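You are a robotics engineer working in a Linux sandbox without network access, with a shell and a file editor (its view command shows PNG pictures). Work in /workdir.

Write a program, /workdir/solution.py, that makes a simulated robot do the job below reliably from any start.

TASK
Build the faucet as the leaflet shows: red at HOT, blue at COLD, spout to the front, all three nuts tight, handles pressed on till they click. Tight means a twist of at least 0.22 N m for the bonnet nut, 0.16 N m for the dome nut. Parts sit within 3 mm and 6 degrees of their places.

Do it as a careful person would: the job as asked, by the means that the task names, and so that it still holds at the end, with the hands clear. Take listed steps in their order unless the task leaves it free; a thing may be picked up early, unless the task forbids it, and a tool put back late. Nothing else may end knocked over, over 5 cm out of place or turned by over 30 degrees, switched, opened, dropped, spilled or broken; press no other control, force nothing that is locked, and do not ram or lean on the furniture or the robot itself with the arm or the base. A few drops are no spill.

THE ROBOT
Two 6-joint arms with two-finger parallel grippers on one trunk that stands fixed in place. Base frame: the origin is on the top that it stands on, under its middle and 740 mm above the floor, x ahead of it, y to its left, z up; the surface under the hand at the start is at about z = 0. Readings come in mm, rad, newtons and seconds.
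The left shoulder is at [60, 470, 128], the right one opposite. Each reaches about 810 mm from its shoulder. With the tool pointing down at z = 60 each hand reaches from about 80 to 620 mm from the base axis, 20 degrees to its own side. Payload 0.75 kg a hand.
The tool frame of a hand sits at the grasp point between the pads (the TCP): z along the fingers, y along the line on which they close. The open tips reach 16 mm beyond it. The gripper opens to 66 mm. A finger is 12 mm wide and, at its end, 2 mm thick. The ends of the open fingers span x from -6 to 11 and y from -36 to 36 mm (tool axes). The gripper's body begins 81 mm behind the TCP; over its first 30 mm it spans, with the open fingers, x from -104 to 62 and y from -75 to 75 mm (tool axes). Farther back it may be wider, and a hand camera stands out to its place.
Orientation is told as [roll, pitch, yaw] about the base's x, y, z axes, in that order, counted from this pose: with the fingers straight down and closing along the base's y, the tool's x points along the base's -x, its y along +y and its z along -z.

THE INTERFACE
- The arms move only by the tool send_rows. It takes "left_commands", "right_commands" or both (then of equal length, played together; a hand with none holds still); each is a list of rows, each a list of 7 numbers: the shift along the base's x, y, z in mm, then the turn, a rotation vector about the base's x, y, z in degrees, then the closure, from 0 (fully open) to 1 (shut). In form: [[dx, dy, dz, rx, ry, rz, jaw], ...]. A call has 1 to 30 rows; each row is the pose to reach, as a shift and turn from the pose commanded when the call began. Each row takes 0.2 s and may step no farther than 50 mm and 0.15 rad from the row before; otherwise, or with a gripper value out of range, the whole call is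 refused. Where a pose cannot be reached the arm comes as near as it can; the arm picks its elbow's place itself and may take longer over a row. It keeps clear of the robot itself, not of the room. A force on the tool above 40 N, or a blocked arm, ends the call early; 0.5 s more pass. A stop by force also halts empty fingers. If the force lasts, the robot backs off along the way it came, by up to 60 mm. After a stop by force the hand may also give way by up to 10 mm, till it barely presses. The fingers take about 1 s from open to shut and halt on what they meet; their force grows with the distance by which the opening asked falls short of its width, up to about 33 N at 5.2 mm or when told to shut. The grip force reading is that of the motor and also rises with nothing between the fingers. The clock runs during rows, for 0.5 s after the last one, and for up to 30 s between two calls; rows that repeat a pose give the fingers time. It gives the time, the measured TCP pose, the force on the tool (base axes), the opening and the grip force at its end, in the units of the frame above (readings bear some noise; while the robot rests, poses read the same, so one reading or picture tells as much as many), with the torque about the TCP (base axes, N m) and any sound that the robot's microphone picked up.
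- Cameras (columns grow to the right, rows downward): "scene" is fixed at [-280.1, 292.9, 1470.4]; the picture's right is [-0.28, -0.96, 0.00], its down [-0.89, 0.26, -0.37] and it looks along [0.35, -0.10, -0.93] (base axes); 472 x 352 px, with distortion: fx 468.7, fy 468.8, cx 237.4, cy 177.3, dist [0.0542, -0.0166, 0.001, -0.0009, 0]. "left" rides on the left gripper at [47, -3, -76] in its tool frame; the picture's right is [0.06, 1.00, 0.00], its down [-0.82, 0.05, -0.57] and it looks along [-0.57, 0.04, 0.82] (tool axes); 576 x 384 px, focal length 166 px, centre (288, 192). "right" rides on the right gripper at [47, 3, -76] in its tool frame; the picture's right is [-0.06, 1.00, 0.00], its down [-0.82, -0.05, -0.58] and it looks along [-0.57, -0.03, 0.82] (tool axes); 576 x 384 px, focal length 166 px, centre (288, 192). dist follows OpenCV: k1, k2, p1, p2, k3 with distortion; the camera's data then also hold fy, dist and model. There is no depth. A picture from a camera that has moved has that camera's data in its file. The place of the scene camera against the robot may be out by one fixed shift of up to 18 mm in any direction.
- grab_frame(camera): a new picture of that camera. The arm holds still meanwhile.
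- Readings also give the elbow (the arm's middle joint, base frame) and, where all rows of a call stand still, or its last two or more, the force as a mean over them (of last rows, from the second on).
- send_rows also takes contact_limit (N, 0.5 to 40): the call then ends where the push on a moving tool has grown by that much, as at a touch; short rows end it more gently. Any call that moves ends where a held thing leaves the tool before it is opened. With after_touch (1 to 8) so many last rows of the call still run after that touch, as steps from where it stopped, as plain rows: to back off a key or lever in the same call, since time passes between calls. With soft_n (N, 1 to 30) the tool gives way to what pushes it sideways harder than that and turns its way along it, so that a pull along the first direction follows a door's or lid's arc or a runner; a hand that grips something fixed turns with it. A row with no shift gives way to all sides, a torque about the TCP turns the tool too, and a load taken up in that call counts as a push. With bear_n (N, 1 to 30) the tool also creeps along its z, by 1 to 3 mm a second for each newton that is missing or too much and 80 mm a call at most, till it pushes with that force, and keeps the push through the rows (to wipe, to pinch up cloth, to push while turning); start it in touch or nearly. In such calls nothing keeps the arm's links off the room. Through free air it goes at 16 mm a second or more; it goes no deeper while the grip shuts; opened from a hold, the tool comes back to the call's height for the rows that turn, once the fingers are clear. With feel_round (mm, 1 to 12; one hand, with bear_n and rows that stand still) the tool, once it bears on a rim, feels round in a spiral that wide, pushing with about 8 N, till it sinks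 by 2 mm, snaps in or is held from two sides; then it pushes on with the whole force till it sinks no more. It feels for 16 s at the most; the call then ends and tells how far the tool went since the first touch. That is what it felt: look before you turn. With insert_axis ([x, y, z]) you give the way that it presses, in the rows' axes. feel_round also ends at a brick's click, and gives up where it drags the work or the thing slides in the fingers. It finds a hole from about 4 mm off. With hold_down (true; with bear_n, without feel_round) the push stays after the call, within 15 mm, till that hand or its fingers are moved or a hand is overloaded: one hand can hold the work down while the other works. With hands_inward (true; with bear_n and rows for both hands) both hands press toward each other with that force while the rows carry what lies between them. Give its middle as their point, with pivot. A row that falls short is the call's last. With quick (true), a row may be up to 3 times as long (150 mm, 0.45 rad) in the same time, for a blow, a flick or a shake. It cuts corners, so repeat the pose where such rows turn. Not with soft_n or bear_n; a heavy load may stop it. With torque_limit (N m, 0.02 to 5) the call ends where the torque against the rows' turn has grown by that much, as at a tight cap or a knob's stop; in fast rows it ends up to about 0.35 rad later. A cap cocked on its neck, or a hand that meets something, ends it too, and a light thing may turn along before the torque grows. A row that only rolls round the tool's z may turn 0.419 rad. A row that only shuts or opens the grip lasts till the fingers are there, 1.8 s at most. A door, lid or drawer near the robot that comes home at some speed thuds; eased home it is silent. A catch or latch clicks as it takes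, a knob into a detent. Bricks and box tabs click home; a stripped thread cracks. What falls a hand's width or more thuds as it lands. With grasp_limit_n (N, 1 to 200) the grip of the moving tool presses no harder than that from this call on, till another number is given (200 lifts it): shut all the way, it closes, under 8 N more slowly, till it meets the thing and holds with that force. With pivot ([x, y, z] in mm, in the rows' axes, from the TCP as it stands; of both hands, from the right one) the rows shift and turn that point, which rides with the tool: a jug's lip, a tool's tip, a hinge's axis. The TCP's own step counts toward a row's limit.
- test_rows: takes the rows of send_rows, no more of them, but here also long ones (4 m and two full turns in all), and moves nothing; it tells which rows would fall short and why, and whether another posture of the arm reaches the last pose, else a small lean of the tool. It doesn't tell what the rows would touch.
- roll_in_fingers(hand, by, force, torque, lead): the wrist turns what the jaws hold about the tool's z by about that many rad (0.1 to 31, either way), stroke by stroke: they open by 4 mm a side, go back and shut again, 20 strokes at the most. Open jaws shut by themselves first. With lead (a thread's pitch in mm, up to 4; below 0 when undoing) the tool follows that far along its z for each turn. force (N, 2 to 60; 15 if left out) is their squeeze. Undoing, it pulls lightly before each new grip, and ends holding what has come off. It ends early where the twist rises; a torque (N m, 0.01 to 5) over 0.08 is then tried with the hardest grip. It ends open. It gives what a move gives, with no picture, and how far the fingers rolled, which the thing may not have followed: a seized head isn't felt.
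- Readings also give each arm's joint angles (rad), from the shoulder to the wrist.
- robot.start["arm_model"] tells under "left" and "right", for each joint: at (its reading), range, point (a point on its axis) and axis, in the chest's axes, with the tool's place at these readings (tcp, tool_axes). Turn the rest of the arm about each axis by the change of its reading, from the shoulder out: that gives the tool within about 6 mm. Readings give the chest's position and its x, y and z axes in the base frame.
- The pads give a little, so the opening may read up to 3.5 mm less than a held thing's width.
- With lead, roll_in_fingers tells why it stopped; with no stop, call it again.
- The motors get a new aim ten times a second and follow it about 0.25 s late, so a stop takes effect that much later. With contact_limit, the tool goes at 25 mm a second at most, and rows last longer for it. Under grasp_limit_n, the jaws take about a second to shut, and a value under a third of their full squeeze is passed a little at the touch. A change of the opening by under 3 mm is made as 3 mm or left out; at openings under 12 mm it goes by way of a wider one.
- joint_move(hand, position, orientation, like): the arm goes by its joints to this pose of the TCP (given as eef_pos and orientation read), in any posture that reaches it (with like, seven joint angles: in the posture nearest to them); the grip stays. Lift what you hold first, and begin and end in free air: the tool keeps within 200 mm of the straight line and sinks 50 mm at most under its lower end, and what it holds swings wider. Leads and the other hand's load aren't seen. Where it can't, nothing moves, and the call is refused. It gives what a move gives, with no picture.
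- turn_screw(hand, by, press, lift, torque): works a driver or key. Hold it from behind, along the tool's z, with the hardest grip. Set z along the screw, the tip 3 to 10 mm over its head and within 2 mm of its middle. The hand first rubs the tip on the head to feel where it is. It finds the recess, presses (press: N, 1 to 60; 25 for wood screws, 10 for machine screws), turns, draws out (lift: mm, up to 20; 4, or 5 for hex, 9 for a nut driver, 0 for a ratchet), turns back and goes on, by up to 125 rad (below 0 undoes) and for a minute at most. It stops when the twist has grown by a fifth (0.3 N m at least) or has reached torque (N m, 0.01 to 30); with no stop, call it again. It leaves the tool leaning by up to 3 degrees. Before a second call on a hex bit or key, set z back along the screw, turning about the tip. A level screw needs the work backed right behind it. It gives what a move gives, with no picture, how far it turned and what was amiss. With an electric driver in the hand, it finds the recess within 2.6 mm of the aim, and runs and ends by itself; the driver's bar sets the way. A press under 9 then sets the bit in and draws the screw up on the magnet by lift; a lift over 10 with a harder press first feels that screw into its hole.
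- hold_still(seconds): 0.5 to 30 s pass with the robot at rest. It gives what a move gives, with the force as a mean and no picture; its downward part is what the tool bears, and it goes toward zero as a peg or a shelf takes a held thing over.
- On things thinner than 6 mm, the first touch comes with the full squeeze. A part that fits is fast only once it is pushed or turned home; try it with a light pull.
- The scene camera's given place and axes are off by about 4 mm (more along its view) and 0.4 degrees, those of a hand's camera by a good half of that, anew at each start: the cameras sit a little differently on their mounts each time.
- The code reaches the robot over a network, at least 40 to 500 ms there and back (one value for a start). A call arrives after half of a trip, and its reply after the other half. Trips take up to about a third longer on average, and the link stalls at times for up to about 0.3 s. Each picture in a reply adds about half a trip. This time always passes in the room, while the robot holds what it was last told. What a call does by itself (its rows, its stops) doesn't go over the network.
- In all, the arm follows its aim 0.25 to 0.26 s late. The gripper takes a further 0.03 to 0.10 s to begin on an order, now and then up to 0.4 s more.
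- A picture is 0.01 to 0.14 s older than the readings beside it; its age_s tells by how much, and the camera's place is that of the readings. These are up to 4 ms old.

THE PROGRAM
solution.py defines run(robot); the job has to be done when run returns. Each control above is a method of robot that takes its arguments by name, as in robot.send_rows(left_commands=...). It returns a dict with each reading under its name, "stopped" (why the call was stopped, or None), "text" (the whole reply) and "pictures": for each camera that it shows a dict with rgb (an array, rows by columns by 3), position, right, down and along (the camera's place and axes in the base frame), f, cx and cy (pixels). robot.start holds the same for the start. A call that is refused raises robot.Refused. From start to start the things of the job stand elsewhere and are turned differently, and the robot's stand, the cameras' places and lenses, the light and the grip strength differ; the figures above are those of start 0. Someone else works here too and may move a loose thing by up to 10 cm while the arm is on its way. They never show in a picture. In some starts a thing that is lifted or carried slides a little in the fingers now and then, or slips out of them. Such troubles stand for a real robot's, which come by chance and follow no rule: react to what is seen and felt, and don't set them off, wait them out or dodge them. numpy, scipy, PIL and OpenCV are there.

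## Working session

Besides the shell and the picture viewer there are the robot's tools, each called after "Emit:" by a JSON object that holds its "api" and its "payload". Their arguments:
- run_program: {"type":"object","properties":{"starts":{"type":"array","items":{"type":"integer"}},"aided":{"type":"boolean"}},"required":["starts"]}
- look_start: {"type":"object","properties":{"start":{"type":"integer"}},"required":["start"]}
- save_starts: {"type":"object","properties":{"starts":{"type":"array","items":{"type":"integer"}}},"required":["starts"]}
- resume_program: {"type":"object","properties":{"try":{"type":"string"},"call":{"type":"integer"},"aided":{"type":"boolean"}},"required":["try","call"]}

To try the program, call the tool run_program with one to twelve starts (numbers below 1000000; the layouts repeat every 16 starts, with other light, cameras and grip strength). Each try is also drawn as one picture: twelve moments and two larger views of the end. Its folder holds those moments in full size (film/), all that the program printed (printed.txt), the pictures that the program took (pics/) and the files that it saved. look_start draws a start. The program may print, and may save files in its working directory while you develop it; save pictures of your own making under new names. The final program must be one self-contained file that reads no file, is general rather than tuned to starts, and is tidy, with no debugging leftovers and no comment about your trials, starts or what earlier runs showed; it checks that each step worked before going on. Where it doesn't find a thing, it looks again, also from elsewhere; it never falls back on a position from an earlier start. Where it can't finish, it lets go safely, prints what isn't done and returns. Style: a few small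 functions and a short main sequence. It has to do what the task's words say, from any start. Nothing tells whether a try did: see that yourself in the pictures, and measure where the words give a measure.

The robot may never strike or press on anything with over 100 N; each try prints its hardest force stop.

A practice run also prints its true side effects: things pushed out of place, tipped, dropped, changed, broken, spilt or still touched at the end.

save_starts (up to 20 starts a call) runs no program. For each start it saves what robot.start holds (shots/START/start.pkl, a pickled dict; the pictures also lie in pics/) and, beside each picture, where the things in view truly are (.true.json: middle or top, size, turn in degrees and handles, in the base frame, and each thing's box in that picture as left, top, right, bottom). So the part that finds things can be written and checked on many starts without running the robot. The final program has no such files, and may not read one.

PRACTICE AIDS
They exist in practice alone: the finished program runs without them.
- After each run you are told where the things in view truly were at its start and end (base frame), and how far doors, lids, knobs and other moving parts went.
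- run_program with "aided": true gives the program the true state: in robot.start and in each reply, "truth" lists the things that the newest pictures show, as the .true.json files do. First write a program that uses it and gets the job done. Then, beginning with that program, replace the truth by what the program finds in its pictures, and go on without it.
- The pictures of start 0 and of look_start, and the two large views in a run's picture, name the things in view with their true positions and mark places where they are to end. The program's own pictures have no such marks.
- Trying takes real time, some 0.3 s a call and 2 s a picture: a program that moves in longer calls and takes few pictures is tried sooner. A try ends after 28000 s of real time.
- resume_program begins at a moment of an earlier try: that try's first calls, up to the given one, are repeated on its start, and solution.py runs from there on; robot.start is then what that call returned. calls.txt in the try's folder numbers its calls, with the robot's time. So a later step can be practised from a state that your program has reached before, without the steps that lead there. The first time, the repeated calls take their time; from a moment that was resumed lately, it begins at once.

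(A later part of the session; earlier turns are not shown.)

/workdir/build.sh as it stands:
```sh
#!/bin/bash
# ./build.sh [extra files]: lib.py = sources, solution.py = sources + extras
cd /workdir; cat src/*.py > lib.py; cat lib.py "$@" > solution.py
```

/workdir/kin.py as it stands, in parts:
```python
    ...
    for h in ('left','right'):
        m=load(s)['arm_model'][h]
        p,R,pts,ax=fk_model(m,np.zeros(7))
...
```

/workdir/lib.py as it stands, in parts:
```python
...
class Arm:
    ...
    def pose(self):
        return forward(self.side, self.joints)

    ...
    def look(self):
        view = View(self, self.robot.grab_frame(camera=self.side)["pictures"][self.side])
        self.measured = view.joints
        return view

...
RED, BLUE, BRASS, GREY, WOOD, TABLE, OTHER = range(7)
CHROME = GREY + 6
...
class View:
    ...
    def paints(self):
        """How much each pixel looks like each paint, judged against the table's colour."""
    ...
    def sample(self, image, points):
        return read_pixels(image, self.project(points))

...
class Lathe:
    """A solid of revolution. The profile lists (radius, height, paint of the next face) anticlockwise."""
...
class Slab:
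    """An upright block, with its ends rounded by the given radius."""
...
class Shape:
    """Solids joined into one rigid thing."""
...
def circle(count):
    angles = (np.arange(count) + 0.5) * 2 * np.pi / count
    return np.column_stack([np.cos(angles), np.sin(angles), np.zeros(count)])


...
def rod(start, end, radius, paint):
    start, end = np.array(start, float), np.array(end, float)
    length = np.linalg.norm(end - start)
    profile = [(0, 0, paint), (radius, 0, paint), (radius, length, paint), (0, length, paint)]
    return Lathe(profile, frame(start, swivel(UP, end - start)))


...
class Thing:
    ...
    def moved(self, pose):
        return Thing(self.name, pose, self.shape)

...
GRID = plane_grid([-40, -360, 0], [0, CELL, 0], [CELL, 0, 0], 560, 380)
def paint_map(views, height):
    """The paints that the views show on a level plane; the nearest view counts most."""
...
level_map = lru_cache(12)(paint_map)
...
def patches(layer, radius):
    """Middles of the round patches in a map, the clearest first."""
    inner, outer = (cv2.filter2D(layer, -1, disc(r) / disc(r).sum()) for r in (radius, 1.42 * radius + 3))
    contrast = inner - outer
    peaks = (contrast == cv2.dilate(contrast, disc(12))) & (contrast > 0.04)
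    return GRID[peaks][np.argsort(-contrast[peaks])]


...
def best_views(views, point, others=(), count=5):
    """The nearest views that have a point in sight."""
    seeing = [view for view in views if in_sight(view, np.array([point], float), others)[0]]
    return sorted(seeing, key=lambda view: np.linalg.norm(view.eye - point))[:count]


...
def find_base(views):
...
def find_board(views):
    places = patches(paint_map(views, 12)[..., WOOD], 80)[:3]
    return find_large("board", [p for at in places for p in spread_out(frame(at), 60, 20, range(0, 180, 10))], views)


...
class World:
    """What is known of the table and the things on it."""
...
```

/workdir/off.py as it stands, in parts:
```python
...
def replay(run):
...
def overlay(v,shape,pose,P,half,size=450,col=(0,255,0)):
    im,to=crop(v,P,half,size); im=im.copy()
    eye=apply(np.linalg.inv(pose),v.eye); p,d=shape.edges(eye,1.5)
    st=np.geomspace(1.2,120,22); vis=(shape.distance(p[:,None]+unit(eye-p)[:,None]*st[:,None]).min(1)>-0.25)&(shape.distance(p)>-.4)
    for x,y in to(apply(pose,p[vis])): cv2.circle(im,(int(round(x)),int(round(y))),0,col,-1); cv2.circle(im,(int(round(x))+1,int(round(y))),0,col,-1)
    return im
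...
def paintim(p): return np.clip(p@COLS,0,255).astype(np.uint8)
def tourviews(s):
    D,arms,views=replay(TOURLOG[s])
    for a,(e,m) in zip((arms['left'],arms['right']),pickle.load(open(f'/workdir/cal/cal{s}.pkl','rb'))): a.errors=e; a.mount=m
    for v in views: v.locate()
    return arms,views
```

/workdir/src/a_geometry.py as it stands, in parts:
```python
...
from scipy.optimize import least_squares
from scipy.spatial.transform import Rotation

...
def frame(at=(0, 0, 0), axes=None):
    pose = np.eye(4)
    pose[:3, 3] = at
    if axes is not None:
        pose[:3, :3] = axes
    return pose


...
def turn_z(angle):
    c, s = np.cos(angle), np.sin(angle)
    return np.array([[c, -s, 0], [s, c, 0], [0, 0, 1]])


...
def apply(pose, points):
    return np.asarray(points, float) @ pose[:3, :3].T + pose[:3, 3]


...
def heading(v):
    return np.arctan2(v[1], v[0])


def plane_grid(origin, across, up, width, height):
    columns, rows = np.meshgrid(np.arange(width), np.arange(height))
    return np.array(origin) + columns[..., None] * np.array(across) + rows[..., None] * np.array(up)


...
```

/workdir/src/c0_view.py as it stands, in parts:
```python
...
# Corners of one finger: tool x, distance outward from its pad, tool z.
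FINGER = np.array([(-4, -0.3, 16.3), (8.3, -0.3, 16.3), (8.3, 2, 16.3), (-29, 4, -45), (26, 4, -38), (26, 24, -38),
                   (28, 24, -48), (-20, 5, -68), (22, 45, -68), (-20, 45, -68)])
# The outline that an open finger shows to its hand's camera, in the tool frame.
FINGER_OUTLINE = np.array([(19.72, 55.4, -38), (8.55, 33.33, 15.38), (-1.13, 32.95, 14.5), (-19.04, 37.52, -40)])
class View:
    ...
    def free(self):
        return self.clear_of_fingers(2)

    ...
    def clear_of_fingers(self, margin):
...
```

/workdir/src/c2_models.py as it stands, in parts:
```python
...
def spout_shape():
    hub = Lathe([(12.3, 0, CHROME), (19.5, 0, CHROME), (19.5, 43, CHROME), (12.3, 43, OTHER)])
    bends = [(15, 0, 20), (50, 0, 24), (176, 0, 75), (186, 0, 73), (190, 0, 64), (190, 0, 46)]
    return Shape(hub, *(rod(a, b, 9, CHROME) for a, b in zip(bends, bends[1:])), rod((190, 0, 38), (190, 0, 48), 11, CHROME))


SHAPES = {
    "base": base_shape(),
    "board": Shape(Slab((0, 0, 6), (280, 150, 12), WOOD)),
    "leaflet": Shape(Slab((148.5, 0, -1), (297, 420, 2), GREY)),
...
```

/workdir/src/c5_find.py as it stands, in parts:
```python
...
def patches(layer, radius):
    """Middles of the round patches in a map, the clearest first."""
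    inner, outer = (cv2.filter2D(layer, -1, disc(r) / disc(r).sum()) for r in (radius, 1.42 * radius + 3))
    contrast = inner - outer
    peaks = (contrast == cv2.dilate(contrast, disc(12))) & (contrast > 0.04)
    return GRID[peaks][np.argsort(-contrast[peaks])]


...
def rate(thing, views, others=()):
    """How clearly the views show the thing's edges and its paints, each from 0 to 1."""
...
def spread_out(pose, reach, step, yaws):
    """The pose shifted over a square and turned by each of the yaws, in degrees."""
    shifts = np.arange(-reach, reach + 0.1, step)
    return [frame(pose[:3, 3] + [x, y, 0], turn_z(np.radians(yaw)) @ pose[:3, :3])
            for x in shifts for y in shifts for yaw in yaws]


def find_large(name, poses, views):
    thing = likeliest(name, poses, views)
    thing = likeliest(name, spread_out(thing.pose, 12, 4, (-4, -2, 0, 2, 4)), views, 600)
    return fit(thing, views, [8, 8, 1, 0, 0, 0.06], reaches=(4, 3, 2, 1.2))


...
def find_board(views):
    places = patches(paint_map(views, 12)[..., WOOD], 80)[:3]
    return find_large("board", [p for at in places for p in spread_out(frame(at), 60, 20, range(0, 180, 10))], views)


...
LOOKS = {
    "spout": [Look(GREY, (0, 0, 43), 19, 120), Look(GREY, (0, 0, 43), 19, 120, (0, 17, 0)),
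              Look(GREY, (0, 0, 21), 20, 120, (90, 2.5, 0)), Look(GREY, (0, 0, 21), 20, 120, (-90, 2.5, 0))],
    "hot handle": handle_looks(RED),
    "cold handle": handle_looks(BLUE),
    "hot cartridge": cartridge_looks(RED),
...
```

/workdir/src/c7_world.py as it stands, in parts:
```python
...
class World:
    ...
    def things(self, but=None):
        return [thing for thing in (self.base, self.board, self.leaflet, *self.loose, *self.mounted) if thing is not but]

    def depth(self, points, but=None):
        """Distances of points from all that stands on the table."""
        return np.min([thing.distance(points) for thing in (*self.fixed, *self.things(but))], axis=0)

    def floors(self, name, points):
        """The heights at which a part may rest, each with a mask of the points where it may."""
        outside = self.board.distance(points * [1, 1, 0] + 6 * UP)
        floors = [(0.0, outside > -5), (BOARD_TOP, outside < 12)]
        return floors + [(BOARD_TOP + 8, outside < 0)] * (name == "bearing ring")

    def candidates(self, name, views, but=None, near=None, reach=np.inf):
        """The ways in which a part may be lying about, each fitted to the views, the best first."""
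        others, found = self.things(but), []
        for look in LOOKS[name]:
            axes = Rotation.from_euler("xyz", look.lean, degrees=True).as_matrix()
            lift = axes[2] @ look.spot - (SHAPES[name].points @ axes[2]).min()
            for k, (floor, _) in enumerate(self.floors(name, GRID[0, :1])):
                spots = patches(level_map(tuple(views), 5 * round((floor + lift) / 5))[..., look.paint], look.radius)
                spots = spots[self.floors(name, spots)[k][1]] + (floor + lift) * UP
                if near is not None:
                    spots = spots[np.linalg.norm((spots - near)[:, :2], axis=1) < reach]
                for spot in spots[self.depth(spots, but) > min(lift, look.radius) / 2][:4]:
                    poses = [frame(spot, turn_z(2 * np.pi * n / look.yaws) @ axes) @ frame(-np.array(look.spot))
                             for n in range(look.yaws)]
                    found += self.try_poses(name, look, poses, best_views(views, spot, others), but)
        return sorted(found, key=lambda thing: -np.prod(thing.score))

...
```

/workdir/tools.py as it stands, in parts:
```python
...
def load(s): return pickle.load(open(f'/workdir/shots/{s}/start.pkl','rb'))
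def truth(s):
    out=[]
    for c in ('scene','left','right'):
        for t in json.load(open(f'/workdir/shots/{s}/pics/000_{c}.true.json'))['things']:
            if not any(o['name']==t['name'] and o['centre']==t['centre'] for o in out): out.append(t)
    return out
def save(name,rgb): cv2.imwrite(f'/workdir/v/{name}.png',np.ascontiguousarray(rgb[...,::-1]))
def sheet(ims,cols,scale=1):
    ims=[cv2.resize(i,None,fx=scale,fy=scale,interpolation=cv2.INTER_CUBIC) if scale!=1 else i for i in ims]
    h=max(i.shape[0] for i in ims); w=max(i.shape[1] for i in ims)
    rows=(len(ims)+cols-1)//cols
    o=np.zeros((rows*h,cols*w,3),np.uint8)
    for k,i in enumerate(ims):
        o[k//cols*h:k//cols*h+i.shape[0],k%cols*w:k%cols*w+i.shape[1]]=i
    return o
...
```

View /workdir/v/a.png

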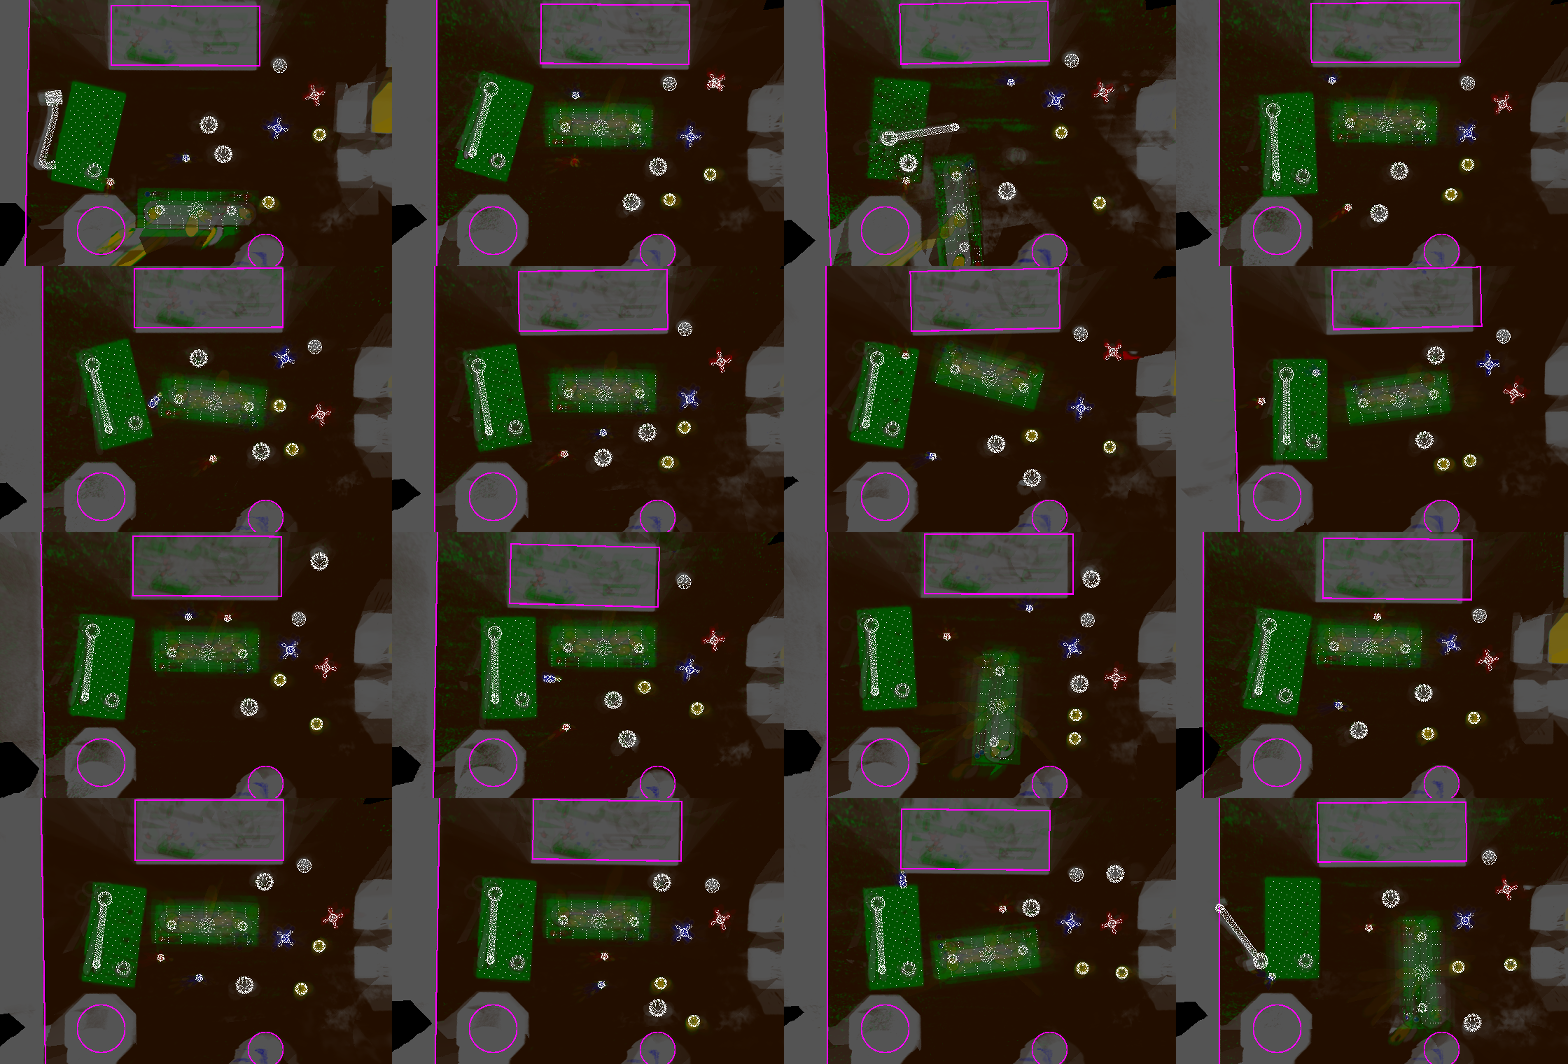

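```bash
cd /workdir && cat > /tmp/b.py <<'E'
from off import *
ims=[]
for s in (1,15):
    arms,views=tourviews(s)
    shown = np.array([cv2.blur(view.sample(view.paints[..., WOOD:].sum(-1) * view.free, GRID),(5,5)) for view in views])
    ims+=[paintim(paint_map(views,0))[::-1,::-1], np.dstack([np.sort(shown,0)[-k][::-1,::-1]*255 for k in (1,2,3)]).astype(np.uint8)]
    W=World(views,find_base(views),find_board(views)); f=W.fixed[-1].field; print(f.min(),f.max())
save('a',sheet(ims,2))
E
./py /tmp/b.py
```

```text
-39.575195 1083.5566
-44.0 1079.8884
```

View /workdir/v/a.png

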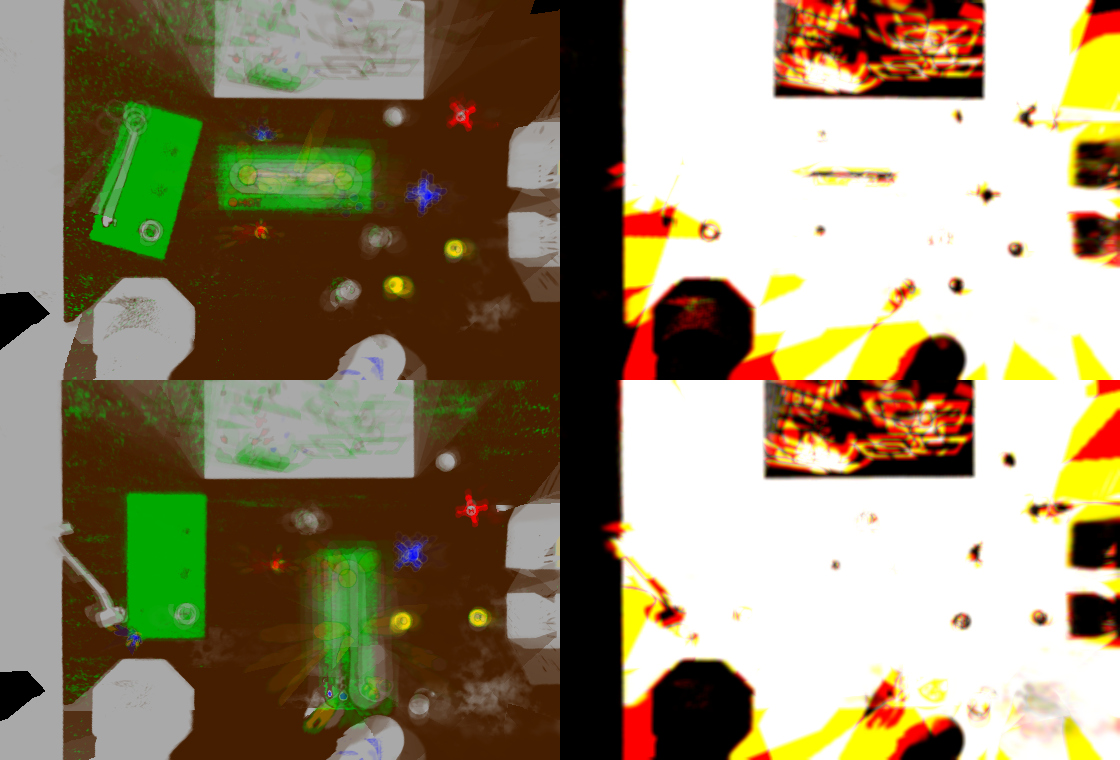

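```bash
cd /workdir && python - <<'E'
p='/workdir/src/c7_world.py'; s=open(p).read()
s=s.replace('''                for spot in spots[self.depth(spots, but) > min(lift, look.radius) / 2][:4]:''','''                room = np.minimum(self.depth(spots, but) - min(lift, look.radius) / 2, self.apart(spots, but) - 0.7 * look.radius)
                for spot in spots[room > 0][:4]:''')
s=s.replace('''    def floors(''','''    def apart(self, points, but=None):
        """Distances of points from the loose parts, as seen from above."""
        skins = [apply(part.pose, part.shape.points)[:, :2] for part in self.loose if part is not but]
        return KDTree(np.concatenate([[(1e4, 0)], *skins])).query(points[..., :2])[0]

    def floors(''')
open(p,'w').write(s)
p='/workdir/src/a_geometry.py'; s=open(p).read()
s=s.replace("from scipy.spatial.transform","from scipy.spatial import KDTree\nfrom scipy.spatial.transform")
open(p,'w').write(s)
E
./build.sh; cat > /tmp/b.py <<'E'
from off import *
ims=[]
for s in (15,0):
    arms,views=tourviews(s)
    W=World(views,find_base(views),find_board(views))
    C=W.candidates('spout',views)
    for c in C[:5]: print(c.at,c.pose[:3,0]*100,c.axis*100,np.round(np.array(c.score)*100))
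    c=C[0]
    for v in best_views(views,c.middle)[:2]: ims.append(overlay(v,c.shape,c.pose,c.middle,140,600))
save('a',sheet(ims,2))
E
./py /tmp/b.py
```

```text
[249.6 517.1  13.4] [ 76.1  61.3 -21.2] [23.2  4.8 97.2] [51. 80.]
[250.8 522.   -0. ] [84.4 53.7  0. ] [  0.   0. 100.] [49. 82.]
[  73.  -357.3   -0.1] [ 79.7 -60.4   0. ] [  0.   0. 100.] [34. 86.]
[ 88.1 -91.   -0. ] [-81.3  58.3   0. ] [  0.   0. 100.] [41. 70.]
[ 95.  -68.8  18.3] [-74.   67.3  -1.3] [-67.3 -74.    0.5] [38. 70.]
[442.7 584.7  15.7] [-99.3 -10.7  -5.5] [-11.3  98.7  11.4] [63. 89.]
[431.4 595.6   0. ] [-99.4  11.3   0. ] [  0.   0. 100.] [49. 80.]
[437.7 595.7  10.6] [-95.9  21.1 -18.9] [-20.9  -7.5  97.5] [53. 74.]
[437.9 628.2  13.3] [-100.     2.5    1.3] [  -2.5 -100.     1.6] [58. 63.]
[166.9 498.9  12. ] [-29.6 -95.5   0. ] [  0.   0. 100.] [35. 78.]
```

View /workdir/v/a.png

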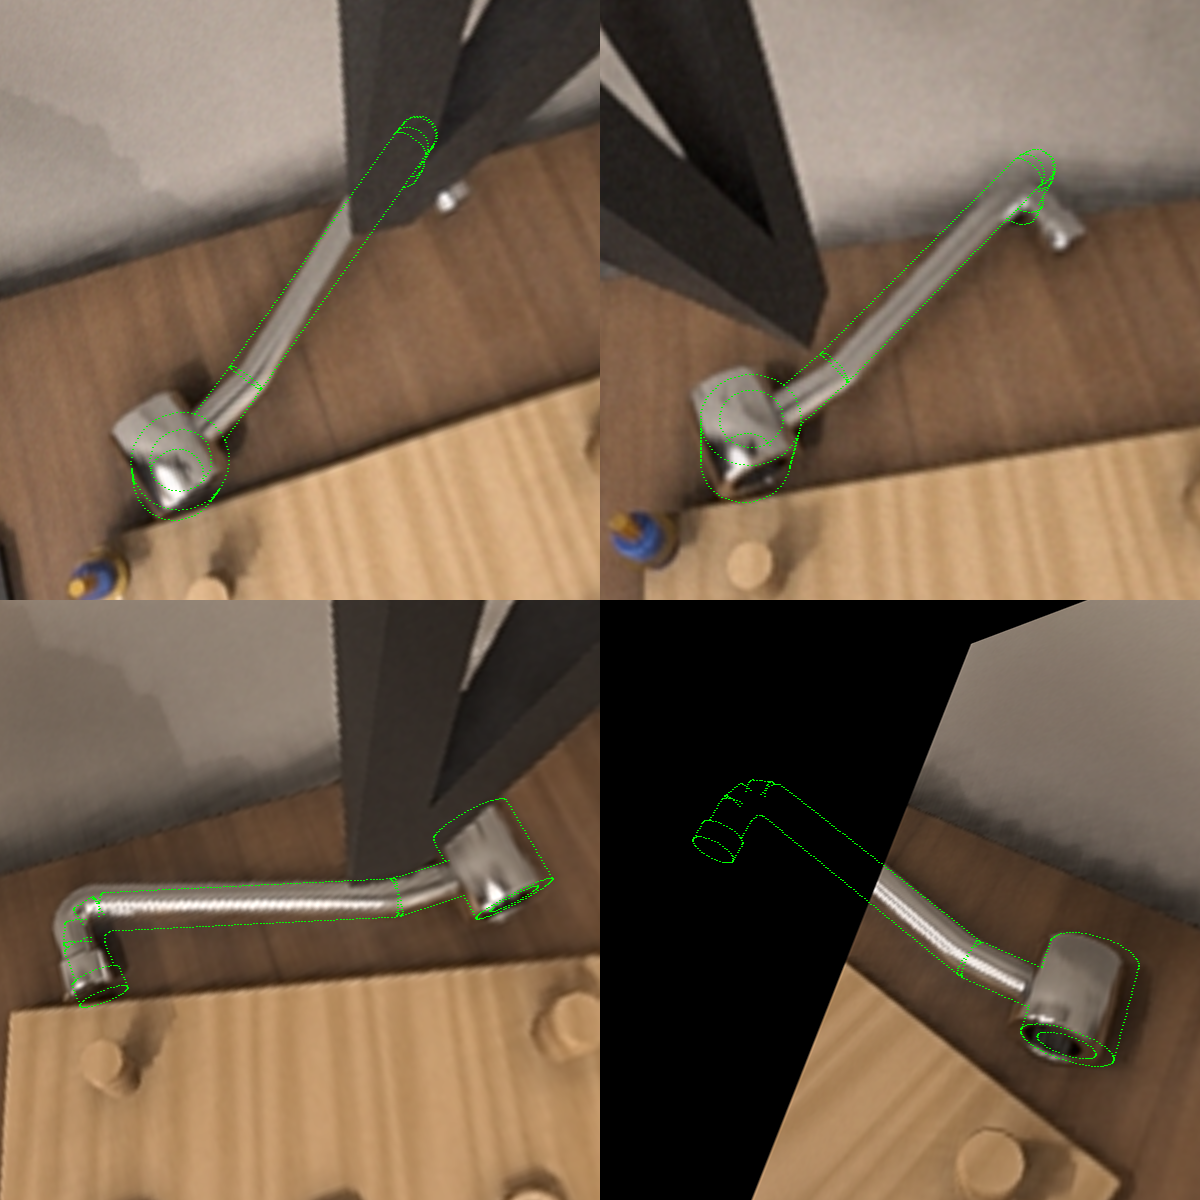

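```bash
cd /workdir && cat > /tmp/b.py <<'E'
from off import *
ims=[]
for s,vi,o,yaw,roll in ((0,0,(436,584,19.5),185,90),(15,1,(262,509,19.5),19,90)):
    arms,views=tourviews(s); t=[t for t in truth(s) if 'spout' in t['name']][0]; print(t)
    A=turn_z(np.radians(t['yaw']+(0 if s==0 else 180)))@Rotation.from_euler('xyz',(90 if s==0 else -90,2.5,0),degrees=True).as_matrix()
    P=frame(np.array(t['centre']),A)@frame((-91,0,-45.5)); print(P[:3,3],P[:3,2])
    for v in best_views(views,np.array(t['centre']))[:2]:
        G=apply(P,plane_grid([-40,0,110],[1/3,0,0],[0,0,-1/3],780,390)); im=cv2.convertScaleAbs(v.sample(v.rgb,G),alpha=1.3)
        for x in range(-40,221,20):
            for z in range(-10,111,10): cv2.circle(im,((x+40)*3,(110-z)*3),1,(0,255,0) if x and z else (255,0,0),-1)
        ims.append(im)
save('a',sheet(ims,2))
E
./py /tmp/b.py
```

```text
{'name': 'swivel spout', 'centre': [338.0, 621.0, 16.0], 'size': [39.0, 221.0, 91.0], 'yaw': -175.0, 'tilt': 90, 'foot_top_z': [-9.0, 40.0], 'box': [78, 157, 99, 225]}
[432.5 583.6  20. ] [-0.1  1.   0. ]
{'name': 'swivel spout', 'centre': [326.0, 580.0, 16.0], 'size': [39.0, 221.0, 91.0], 'yaw': -161.0, 'tilt': 90, 'foot_top_z': [-9.0, 40.0], 'box': [82, 95, 107, 155]}
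[254.9 507.4  20. ] [-0.3  0.9  0. ]
```

View /workdir/v/a.png

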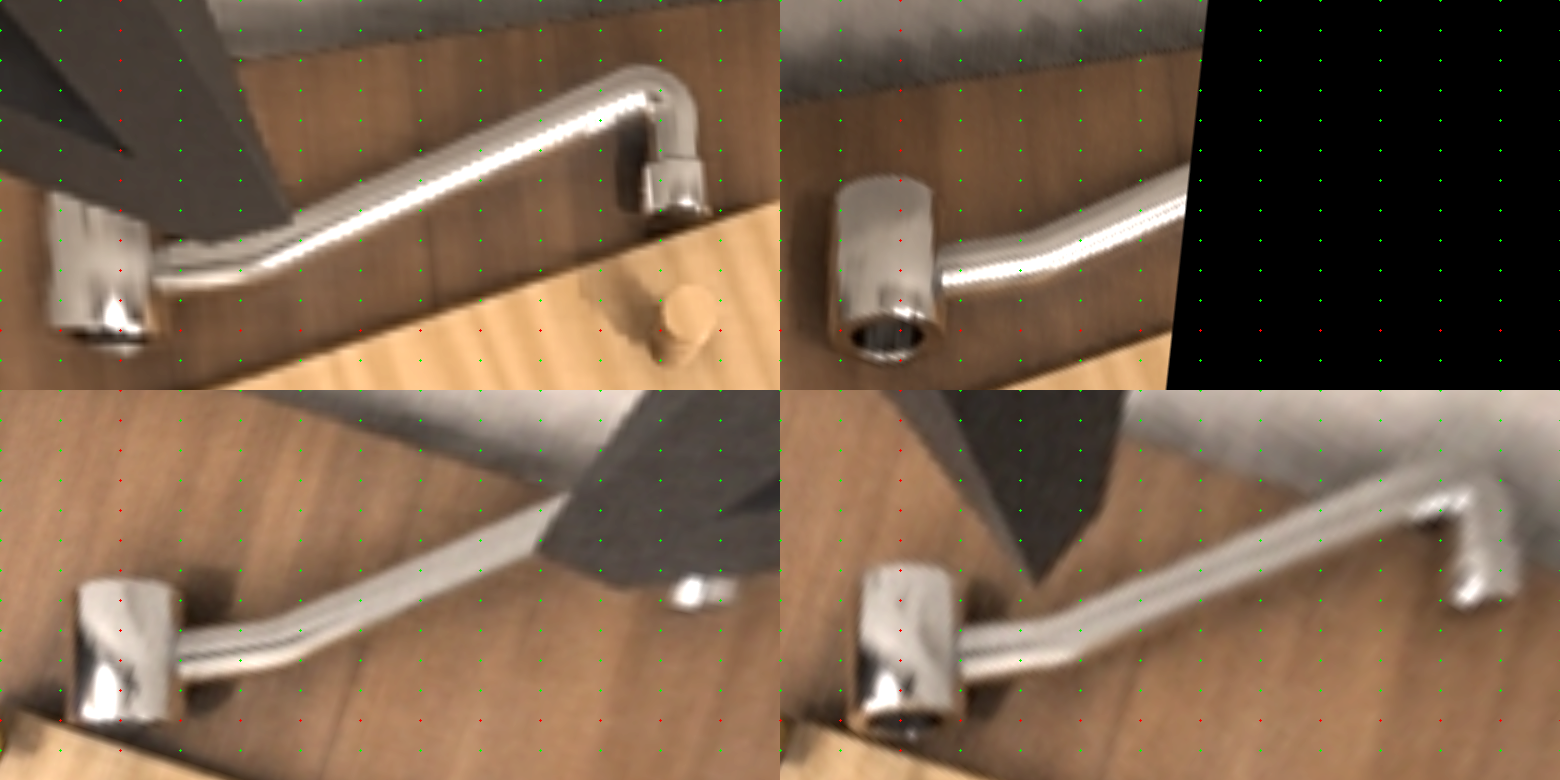

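```bash
cd /workdir && python - <<'E'
p='/workdir/src/c2_models.py'; s=open(p).read()
i=s.index("    bends = ["); j=s.index("SHAPES = {")
s=s[:i]+'''    bends = [(15, 0, 21.5), (53, 0, 25.5), (176, 0, 80.5), (186, 0, 79), (190.5, 0, 70), (190.5, 0, 56)]
    return Shape(hub, *(rod(a, b, 8.2, CHROME) for a, b in zip(bends, bends[1:])), rod((190.5, 0, 38), (190.5, 0, 57), 10.8, CHROME))


def board_shape():
    socket = [(9, 10, WOOD), (12.5, 10, WOOD), (12.5, 22, WOOD), (9, 22, WOOD)]
    return Shape(Slab((0, 0, 6), (280, 150, 12), WOOD), *(Lathe(socket, frame((x, -35, 0))) for x in (0, 65)),
                 rod((101, 38, 10), (101, 38, 36), 11.5, WOOD), rod((-89, 38, 10), (-89, 38, 50), 9, WOOD))


'''+s[j:]
s=s.replace('"board": Shape(Slab((0, 0, 6), (280, 150, 12), WOOD)),','"board": board_shape(),')
open(p,'w').write(s)
p='/workdir/src/c5_find.py'; s=open(p).read()
s=s.replace('''    return find_large("board", [p for at in places for p in spread_out(frame(at), 60, 20, range(0, 180, 10))], views)
''','''    board = find_large("board", [p for at in places for p in spread_out(frame(at), 60, 20, range(0, 180, 10))], views)
    return max(board, board.moved(board.pose @ frame(axes=turn_z(np.pi))), key=lambda way: rate(way, views)[0])
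''')
open(p,'w').write(s)
E
./build.sh; cat > /tmp/b.py <<'E'
from off import *
ims=[]
for s in (15,0):
    arms,views=tourviews(s); b=find_board(views); print(b.pose[:3,0])
    for v in best_views(views,b.at+[0,0,60])[:2]: ims.append(overlay(v,b.shape,b.pose,b.middle,150,560))
save('a',sheet(ims,2))
E
./py /tmp/b.py
```

```text
[1. 0. 0.]
[ 1.  -0.2  0. ]
```

View /workdir/v/a.png

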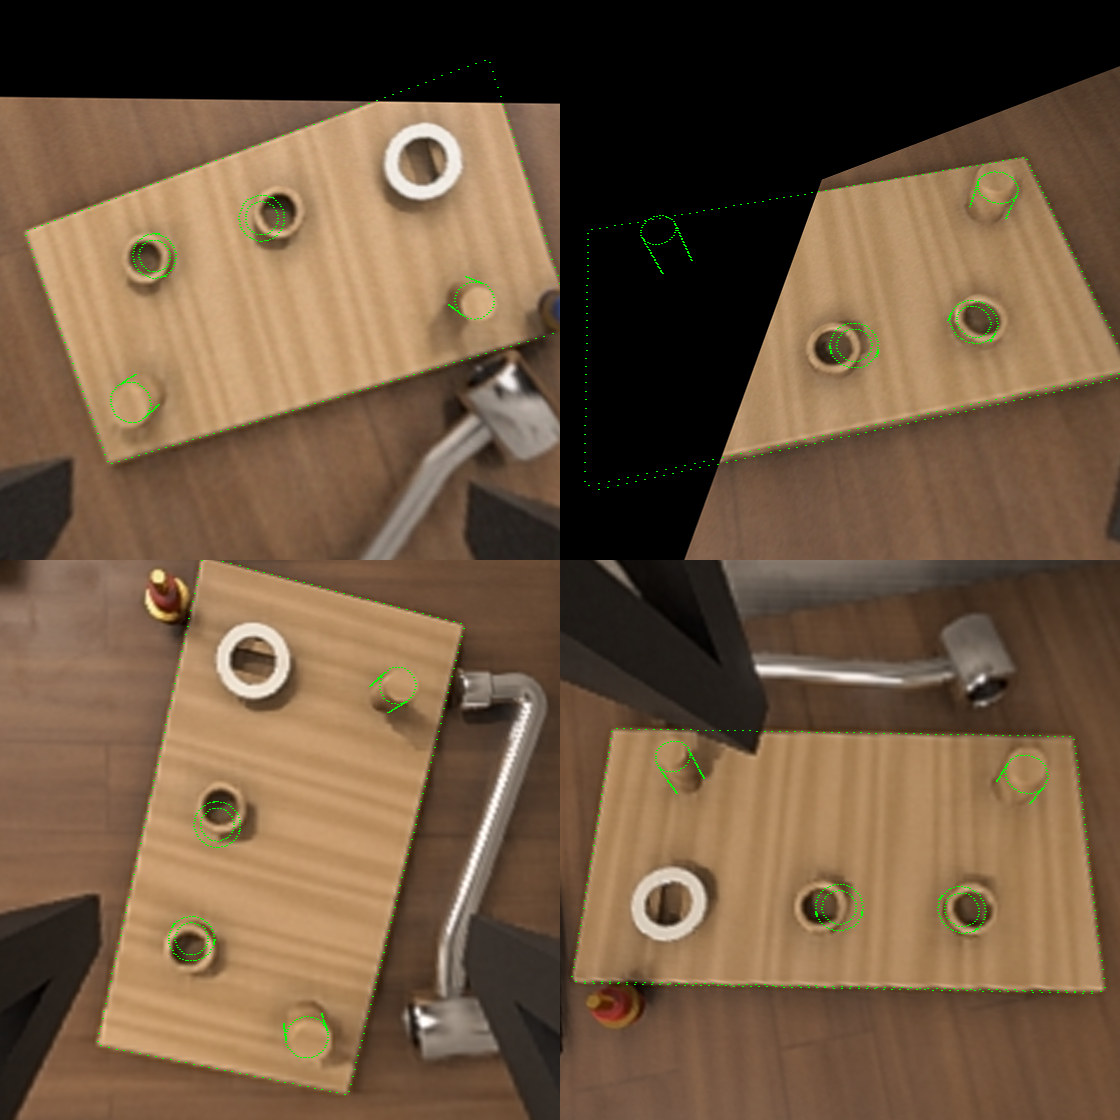

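```bash
cd /workdir && sed -i 's/for x in (0, 65))/for x in (-9, 67))/; s/rod((101, 38, 10), (101, 38, 36), 11.5, WOOD), rod((-89, 38, 10), (-89, 38, 50), 9, WOOD)/rod((100, 38, 10), (100, 38, 40), 11.5, WOOD), rod((-90, 38, 10), (-90, 38, 50), 9, WOOD)/' src/c2_models.py && ./build.sh; cat > /tmp/b.py <<'E'
from off import *
for s in (15,):
    arms,views=tourviews(s)
    W=World(views,find_base(views),find_board(views))
    sp=patches(level_map(tuple(views),20)[...,GREY],20)+[0,0,19.5]; d=W.depth(sp); print(np.c_[sp,d][d>9][:12])
    print(W.fixed[0].normals,W.fixed[0].levels)
E
./py /tmp/b.py
```

```text
[[ 546.  -134.    19.5   63.5]
 [  74.   -86.    19.5   63.5]
 [ 434.   144.    19.5   69.9]
 [ 718.  -310.    19.5  240.4]
 [ 250.   534.    19.5   34.9]
 [ 718.  -336.    19.5  266.4]
 [ -40.   580.    19.5   48.2]
 [  48.   362.    19.5   10.2]
 [ -40.    74.    19.5   34.1]
 [ 150.   502.    19.5    9.5]
 [ 152.   436.    19.5    9.5]
 [ 290.   546.    19.5   46.8]]
[[ 0. -1.  0.]] [-635.]
```

```bash
cd /workdir && python - <<'E'
p='/workdir/src/c7_world.py'; s=open(p).read()
s=s.replace("spots[room > 0][:4]","spots[room > 0][:6]")
open(p,'w').write(s)
p='/workdir/src/c5_find.py'; s=open(p).read()
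s=s.replace('''    contrast = inner - outer
''','''    contrast = np.pad((inner - outer)[10:-10, 10:-10], 10)
''')
open(p,'w').write(s)
E
./build.sh; (./py /tmp/det.py 0 1 2 3 4 5 6 7 > /tmp/o1 2>&1 & ./py /tmp/det.py 8 9 10 11 12 13 14 15 > /tmp/o2 2>&1; wait); cat /tmp/o1 /tmp/o2
```

```text
0 s 73/95 (38/96)|hh 78/84 (41/27)|ch 80/92 (31/22)|hc 74/62 (48/31)|cc 69/50|bn 87/90 85/84 (49/93)|br 91/92 (70/65)|bc 80/96 80/93 (44/69)|dn 78/91 (46/82) 20s
1 s 72/86 (35/90)|hh 79/84 (31/21)|ch 80/91 (34/17)|hc 70/61 (41/30)|cc 66/42 (45/25)|bn 82/84 85/70|br 90/91 (67/76)|bc 80/98 77/93 (47/69)|dn 81/94 (53/97) 22s
2 s 72/96 (39/88)|hh 74/82 (32/18)|ch 76/89 (34/35)|hc 57/36 (44/28)|cc 55/51 (46/42)|bn 84/84 79/82|br 81/88 (63/74)|bc 78/98 70/90 (53/84)|dn 79/98 (62/77) 23s
3 s 69/78 (42/80)|hh 76/81 (31/31)|ch 78/89 (33/17)|hc 69/55 (48/40)|cc 62/42 (40/29)|bn 81/85 81/81|br 90/84 (62/64)|bc 80/96 79/78 (51/76)|dn 77/90 (38/88) 24s
4 s 73/87 (45/82)|hh 79/84 (36/22)|ch 81/92 (39/39)|hc 74/61 (43/23)|cc 58/61 (43/31)|bn 81/88 82/87 (36/0)|br 91/87 (62/67)|bc 76/96 80/87 (53/80)|dn 79/95 (41/92) 26s
5 s 70/93 (40/83)|hh 77/79 (28/29)|ch 79/91 (30/17)|hc 75/55 (46/36)|cc 69/46 (30/7)|bn 82/87 80/81 (20/0)|br 90/91 (63/70)|bc 83/96 79/95 (50/75)|dn 78/94 (42/90) 22s
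6 s 70/86 (39/95)|hh 77/84 (48/54)|ch 82/91 (30/28)|hc 72/52 (52/31)|cc 64/51 (41/33)|bn 81/83 83/67 (38/0)|br 89/93 (43/97)|bc 79/98 75/94 (51/69)|dn 80/92 (48/97) 22s
7 s 68/81 (38/92)|hh 80/85 (31/22)|ch 80/87 (43/15)|hc 68/52 (41/33)|cc 72/41 (46/24)|bn 80/82 83/74 (30/0)|br 89/87 (67/66)|bc 80/94 75/91 (49/64)|dn 74/89 (37/88) 25s
8 s 69/64 (36/87)|hh 82/85 (32/29)|ch 81/91 (34/15)|hc 63/56|cc 53/35 (35/23)|bn 87/86 84/88|br 89/77 (69/68)|bc 75/93 80/87 (38/97)|dn 75/85 (49/95) 21s
9 s 70/75 (38/85)|hh 78/85 (32/26)|ch 81/90 (37/35)|hc 72/56 (47/36)|cc 64/70 (51/41)|bn 84/89 86/86|br 92/77 (65/72)|bc 80/98 79/76 (40/93)|dn 80/91 (50/97) 22s
10 s 72/75 (39/96)|hh 77/84 (29/25)|ch 79/88 (34/32)|hc 72/56 (30/9)|cc 65/59 (32/10)|bn 81/85 83/70 (19/0)|br 91/89 (68/75)|bc 78/97 76/97 (40/93)|dn 73/92 (50/95) 23s
11 s 71/80 (42/97)|hh 79/83 (37/25)|ch 80/92 (33/24)|hc 66/50 (43/29)|cc 66/54 (40/34)|bn 85/85 83/86|br 91/87 (66/67)|bc 80/92 79/92 (54/77)|dn 78/94 (46/99) 23s
12 s 70/87 (38/85)|hh 79/83 (34/20)|ch 81/91 (25/21)|hc 72/57|cc 69/47 (34/30)|bn 84/86 88/81|br 90/93 (69/65)|bc 82/97 80/95 (51/69)|dn 78/92 (42/91) 23s
13 s 70/87 (40/73)|hh 77/79 (29/20)|ch 77/90 (34/14)|hc 70/58|cc 68/46 (39/29)|bn 80/81 81/68|br 91/91 (58/73)|bc 76/98 76/97 (54/77)|dn 76/93 (40/89) 21s
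14 s 70/85 (36/79)|hh 78/82 (35/27)|ch 80/89 (32/41)|hc 67/53 (46/34)|cc 55/75 (56/40)|bn 83/87 86/70|br 90/86 (57/76)|bc 79/96 78/93 (52/72)|dn 76/92 (43/92) 23s
15 s 71/97 (35/92)|hh 80/83 (35/21)|ch 82/88 (33/22)|hc 68/50 (43/26)|cc 67/52 (34/28)|bn 86/91 87/73 (23/0)|br 90/95 (68/67)|bc 79/96 78/95 (53/73)|dn 82/94 (46/91) 20s
```

```bash
cd /workdir && cp -r src bak/src1
cp /tmp/det.py det.py; cat > /tmp/b.py <<'E'
from off import *
print([j['range'] for j in load(0)['arm_model']['left']['joints']] if 'joints' in load(0)['arm_model']['left'] else str(load(0)['arm_model']['left'])[:900])
D,arms,views=replay('016_start5')
ims=[]
for v in views:
    if v.tag=='over spout' or v.tag=='over hot handle' or v.tag=='over hot cartridge':
        im=cv2.convertScaleAbs(v.rgb,alpha=1.3); e=cv2.Canny(v.free*255,50,100)>0; im[e]=(0,255,0); ims.append(im[:330,90:490])
save('a',sheet([ims[1],ims[3],ims[5]],3,1.3))
E
./py /tmp/b.py
```

```text
{'at': [0.31224, -0.45117, 0.0, 1.79874, -0.00157, 1.80327, 0.30945], 'range': [[-3.05433, 3.05433], [-1.81514, 1.22173], [0.0, 0.0], [0.03491, 3.10669], [-3.05433, 3.05433], [-1.8326, 2.19911], [-3.05433, 3.05433]], 'point': [[60.0, 470.0, -48.0], [60.0, 470.0, 0.0], [60.0, 470.0, 0.0], [-13.5, 493.7, 296.0], [172.1, 433.8, 340.3], [264.9, 403.9, 362.4], [264.0, 404.3, 257.7]], 'axis': [[0.0, 0.0, -1.0], [0.3072, 0.9517, 0.0], [0.0, 0.0, 0.0], [0.3072, 0.9517, 0.0], [-0.928, 0.2995, -0.2215], [0.3068, 0.9518, 0.0016], [0.0082, -0.0043, 1.0]], 'slides': [False, False, False, False, False, False, False], 'tcp': [263.3, 404.7, 162.7], 'tool_axes': [[-1.0, 0.0016, 0.0075], [0.0017, 1.0, 0.0043], [-0.0074, 0.0043, -1.0]]}
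```

View /workdir/v/a.png

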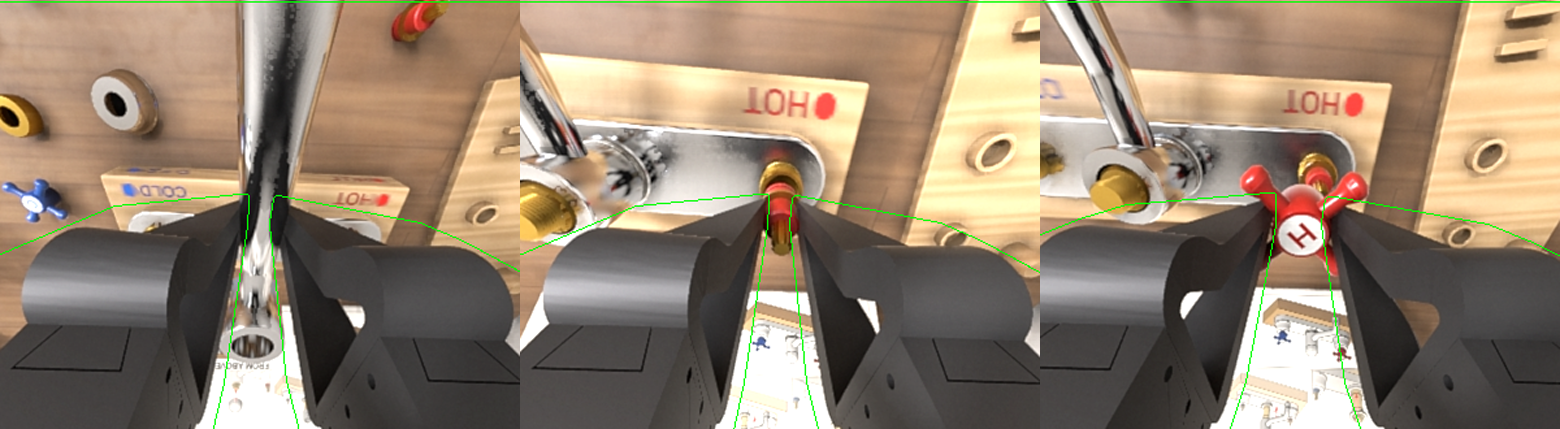

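```bash
cd /workdir && python - <<'E'
p='/workdir/src/c0_view.py'; s=open(p).read()
i=s.index("FINGER = np"); j=s.index("# The outline")
s=s[:i]+'''FINGER = np.array([(-1.6, -0.2, 15), (8.8, -0.2, 15.8), (8.8, 2, 15.8), (-22, 4.5, -45), (26, 7, -38), (25, 26, -38),
                   (29, 26, -48), (-20, 6, -68), (22, 45, -68), (-20, 45, -68)])
'''+s[j:]
s=s.replace("return self.clear_of_fingers(2)","return self.clear_of_fingers(1)")
open(p,'w').write(s)
p='/workdir/src/c2_models.py'; s=open(p).read()
i=s.index("def board_shape"); j=s.index("SHAPES = {")
s=s[:i]+'''SOCKETS = [Lathe([(9, 10, WOOD), (12.5, 10, WOOD), (12.5, 22, WOOD), (9, 22, WOOD)], frame((x, -35, 0))) for x in (-9, 67)]
PEGS = [rod((100, 38, 10), (100, 38, 40), 11.5, WOOD), rod((-90, 38, 10), (-90, 38, 50), 9, WOOD)]
'''+s[j:]
s=s.replace('"board": board_shape(),','"board": Shape(Slab((0, 0, 6), (280, 150, 12), WOOD), *SOCKETS, *PEGS),\n    "sockets": Shape(*SOCKETS),')
open(p,'w').write(s)
p='/workdir/src/c5_find.py'; s=open(p).read()
s=s.replace("key=lambda way: rate(way, views)[0])","key=lambda way: rate(Thing(\"sockets\", way.pose), views)[0])")
open(p,'w').write(s)
E
./build.sh; cat > /tmp/b.py <<'E'
from off import *
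D,arms,views=replay('016_start5')
ims=[]
for v in views:
    if v.tag=='over spout' or v.tag=='over hot handle' or v.tag=='over hot cartridge' or v.tag=='pre spout':
        im=cv2.convertScaleAbs(v.rgb,alpha=1.6); e=cv2.Canny(v.free*255,50,100)>0; im[e]=(0,255,0); ims.append(im)
save('a',sheet([ims[0],ims[2],ims[4],ims[6]],2,1.1))
for s in range(16):
    arms,views=tourviews(s); b=find_board(views); f=b.pose@frame(axes=turn_z(np.pi))
    print(s,int(np.degrees(heading(b.pose[:3,0]))),'%.2f %.2f'%(rate(Thing('sockets',b.pose),views)[0],rate(Thing('sockets',f),views)[0]),end='; ')
E
./py /tmp/b.py
```

```text
0 -12 0.72 0.21; 1 -15 0.73 0.28; 2 -25 0.27 0.23; 3 -5 0.32 0.26; 4 10 0.35 0.25; 5 -1 0.38 0.24; 6 -9 0.71 0.26; 7 -7 0.28 0.24; 8 -5 0.72 0.25; 9 1 0.72 0.30; 10 -3 0.34 0.30; 11 -8 0.73 0.27; 12 161 0.24 0.23; 13 -3 0.72 0.27; 14 -4 0.33 0.27; 15 0 0.74 0.23; 
```

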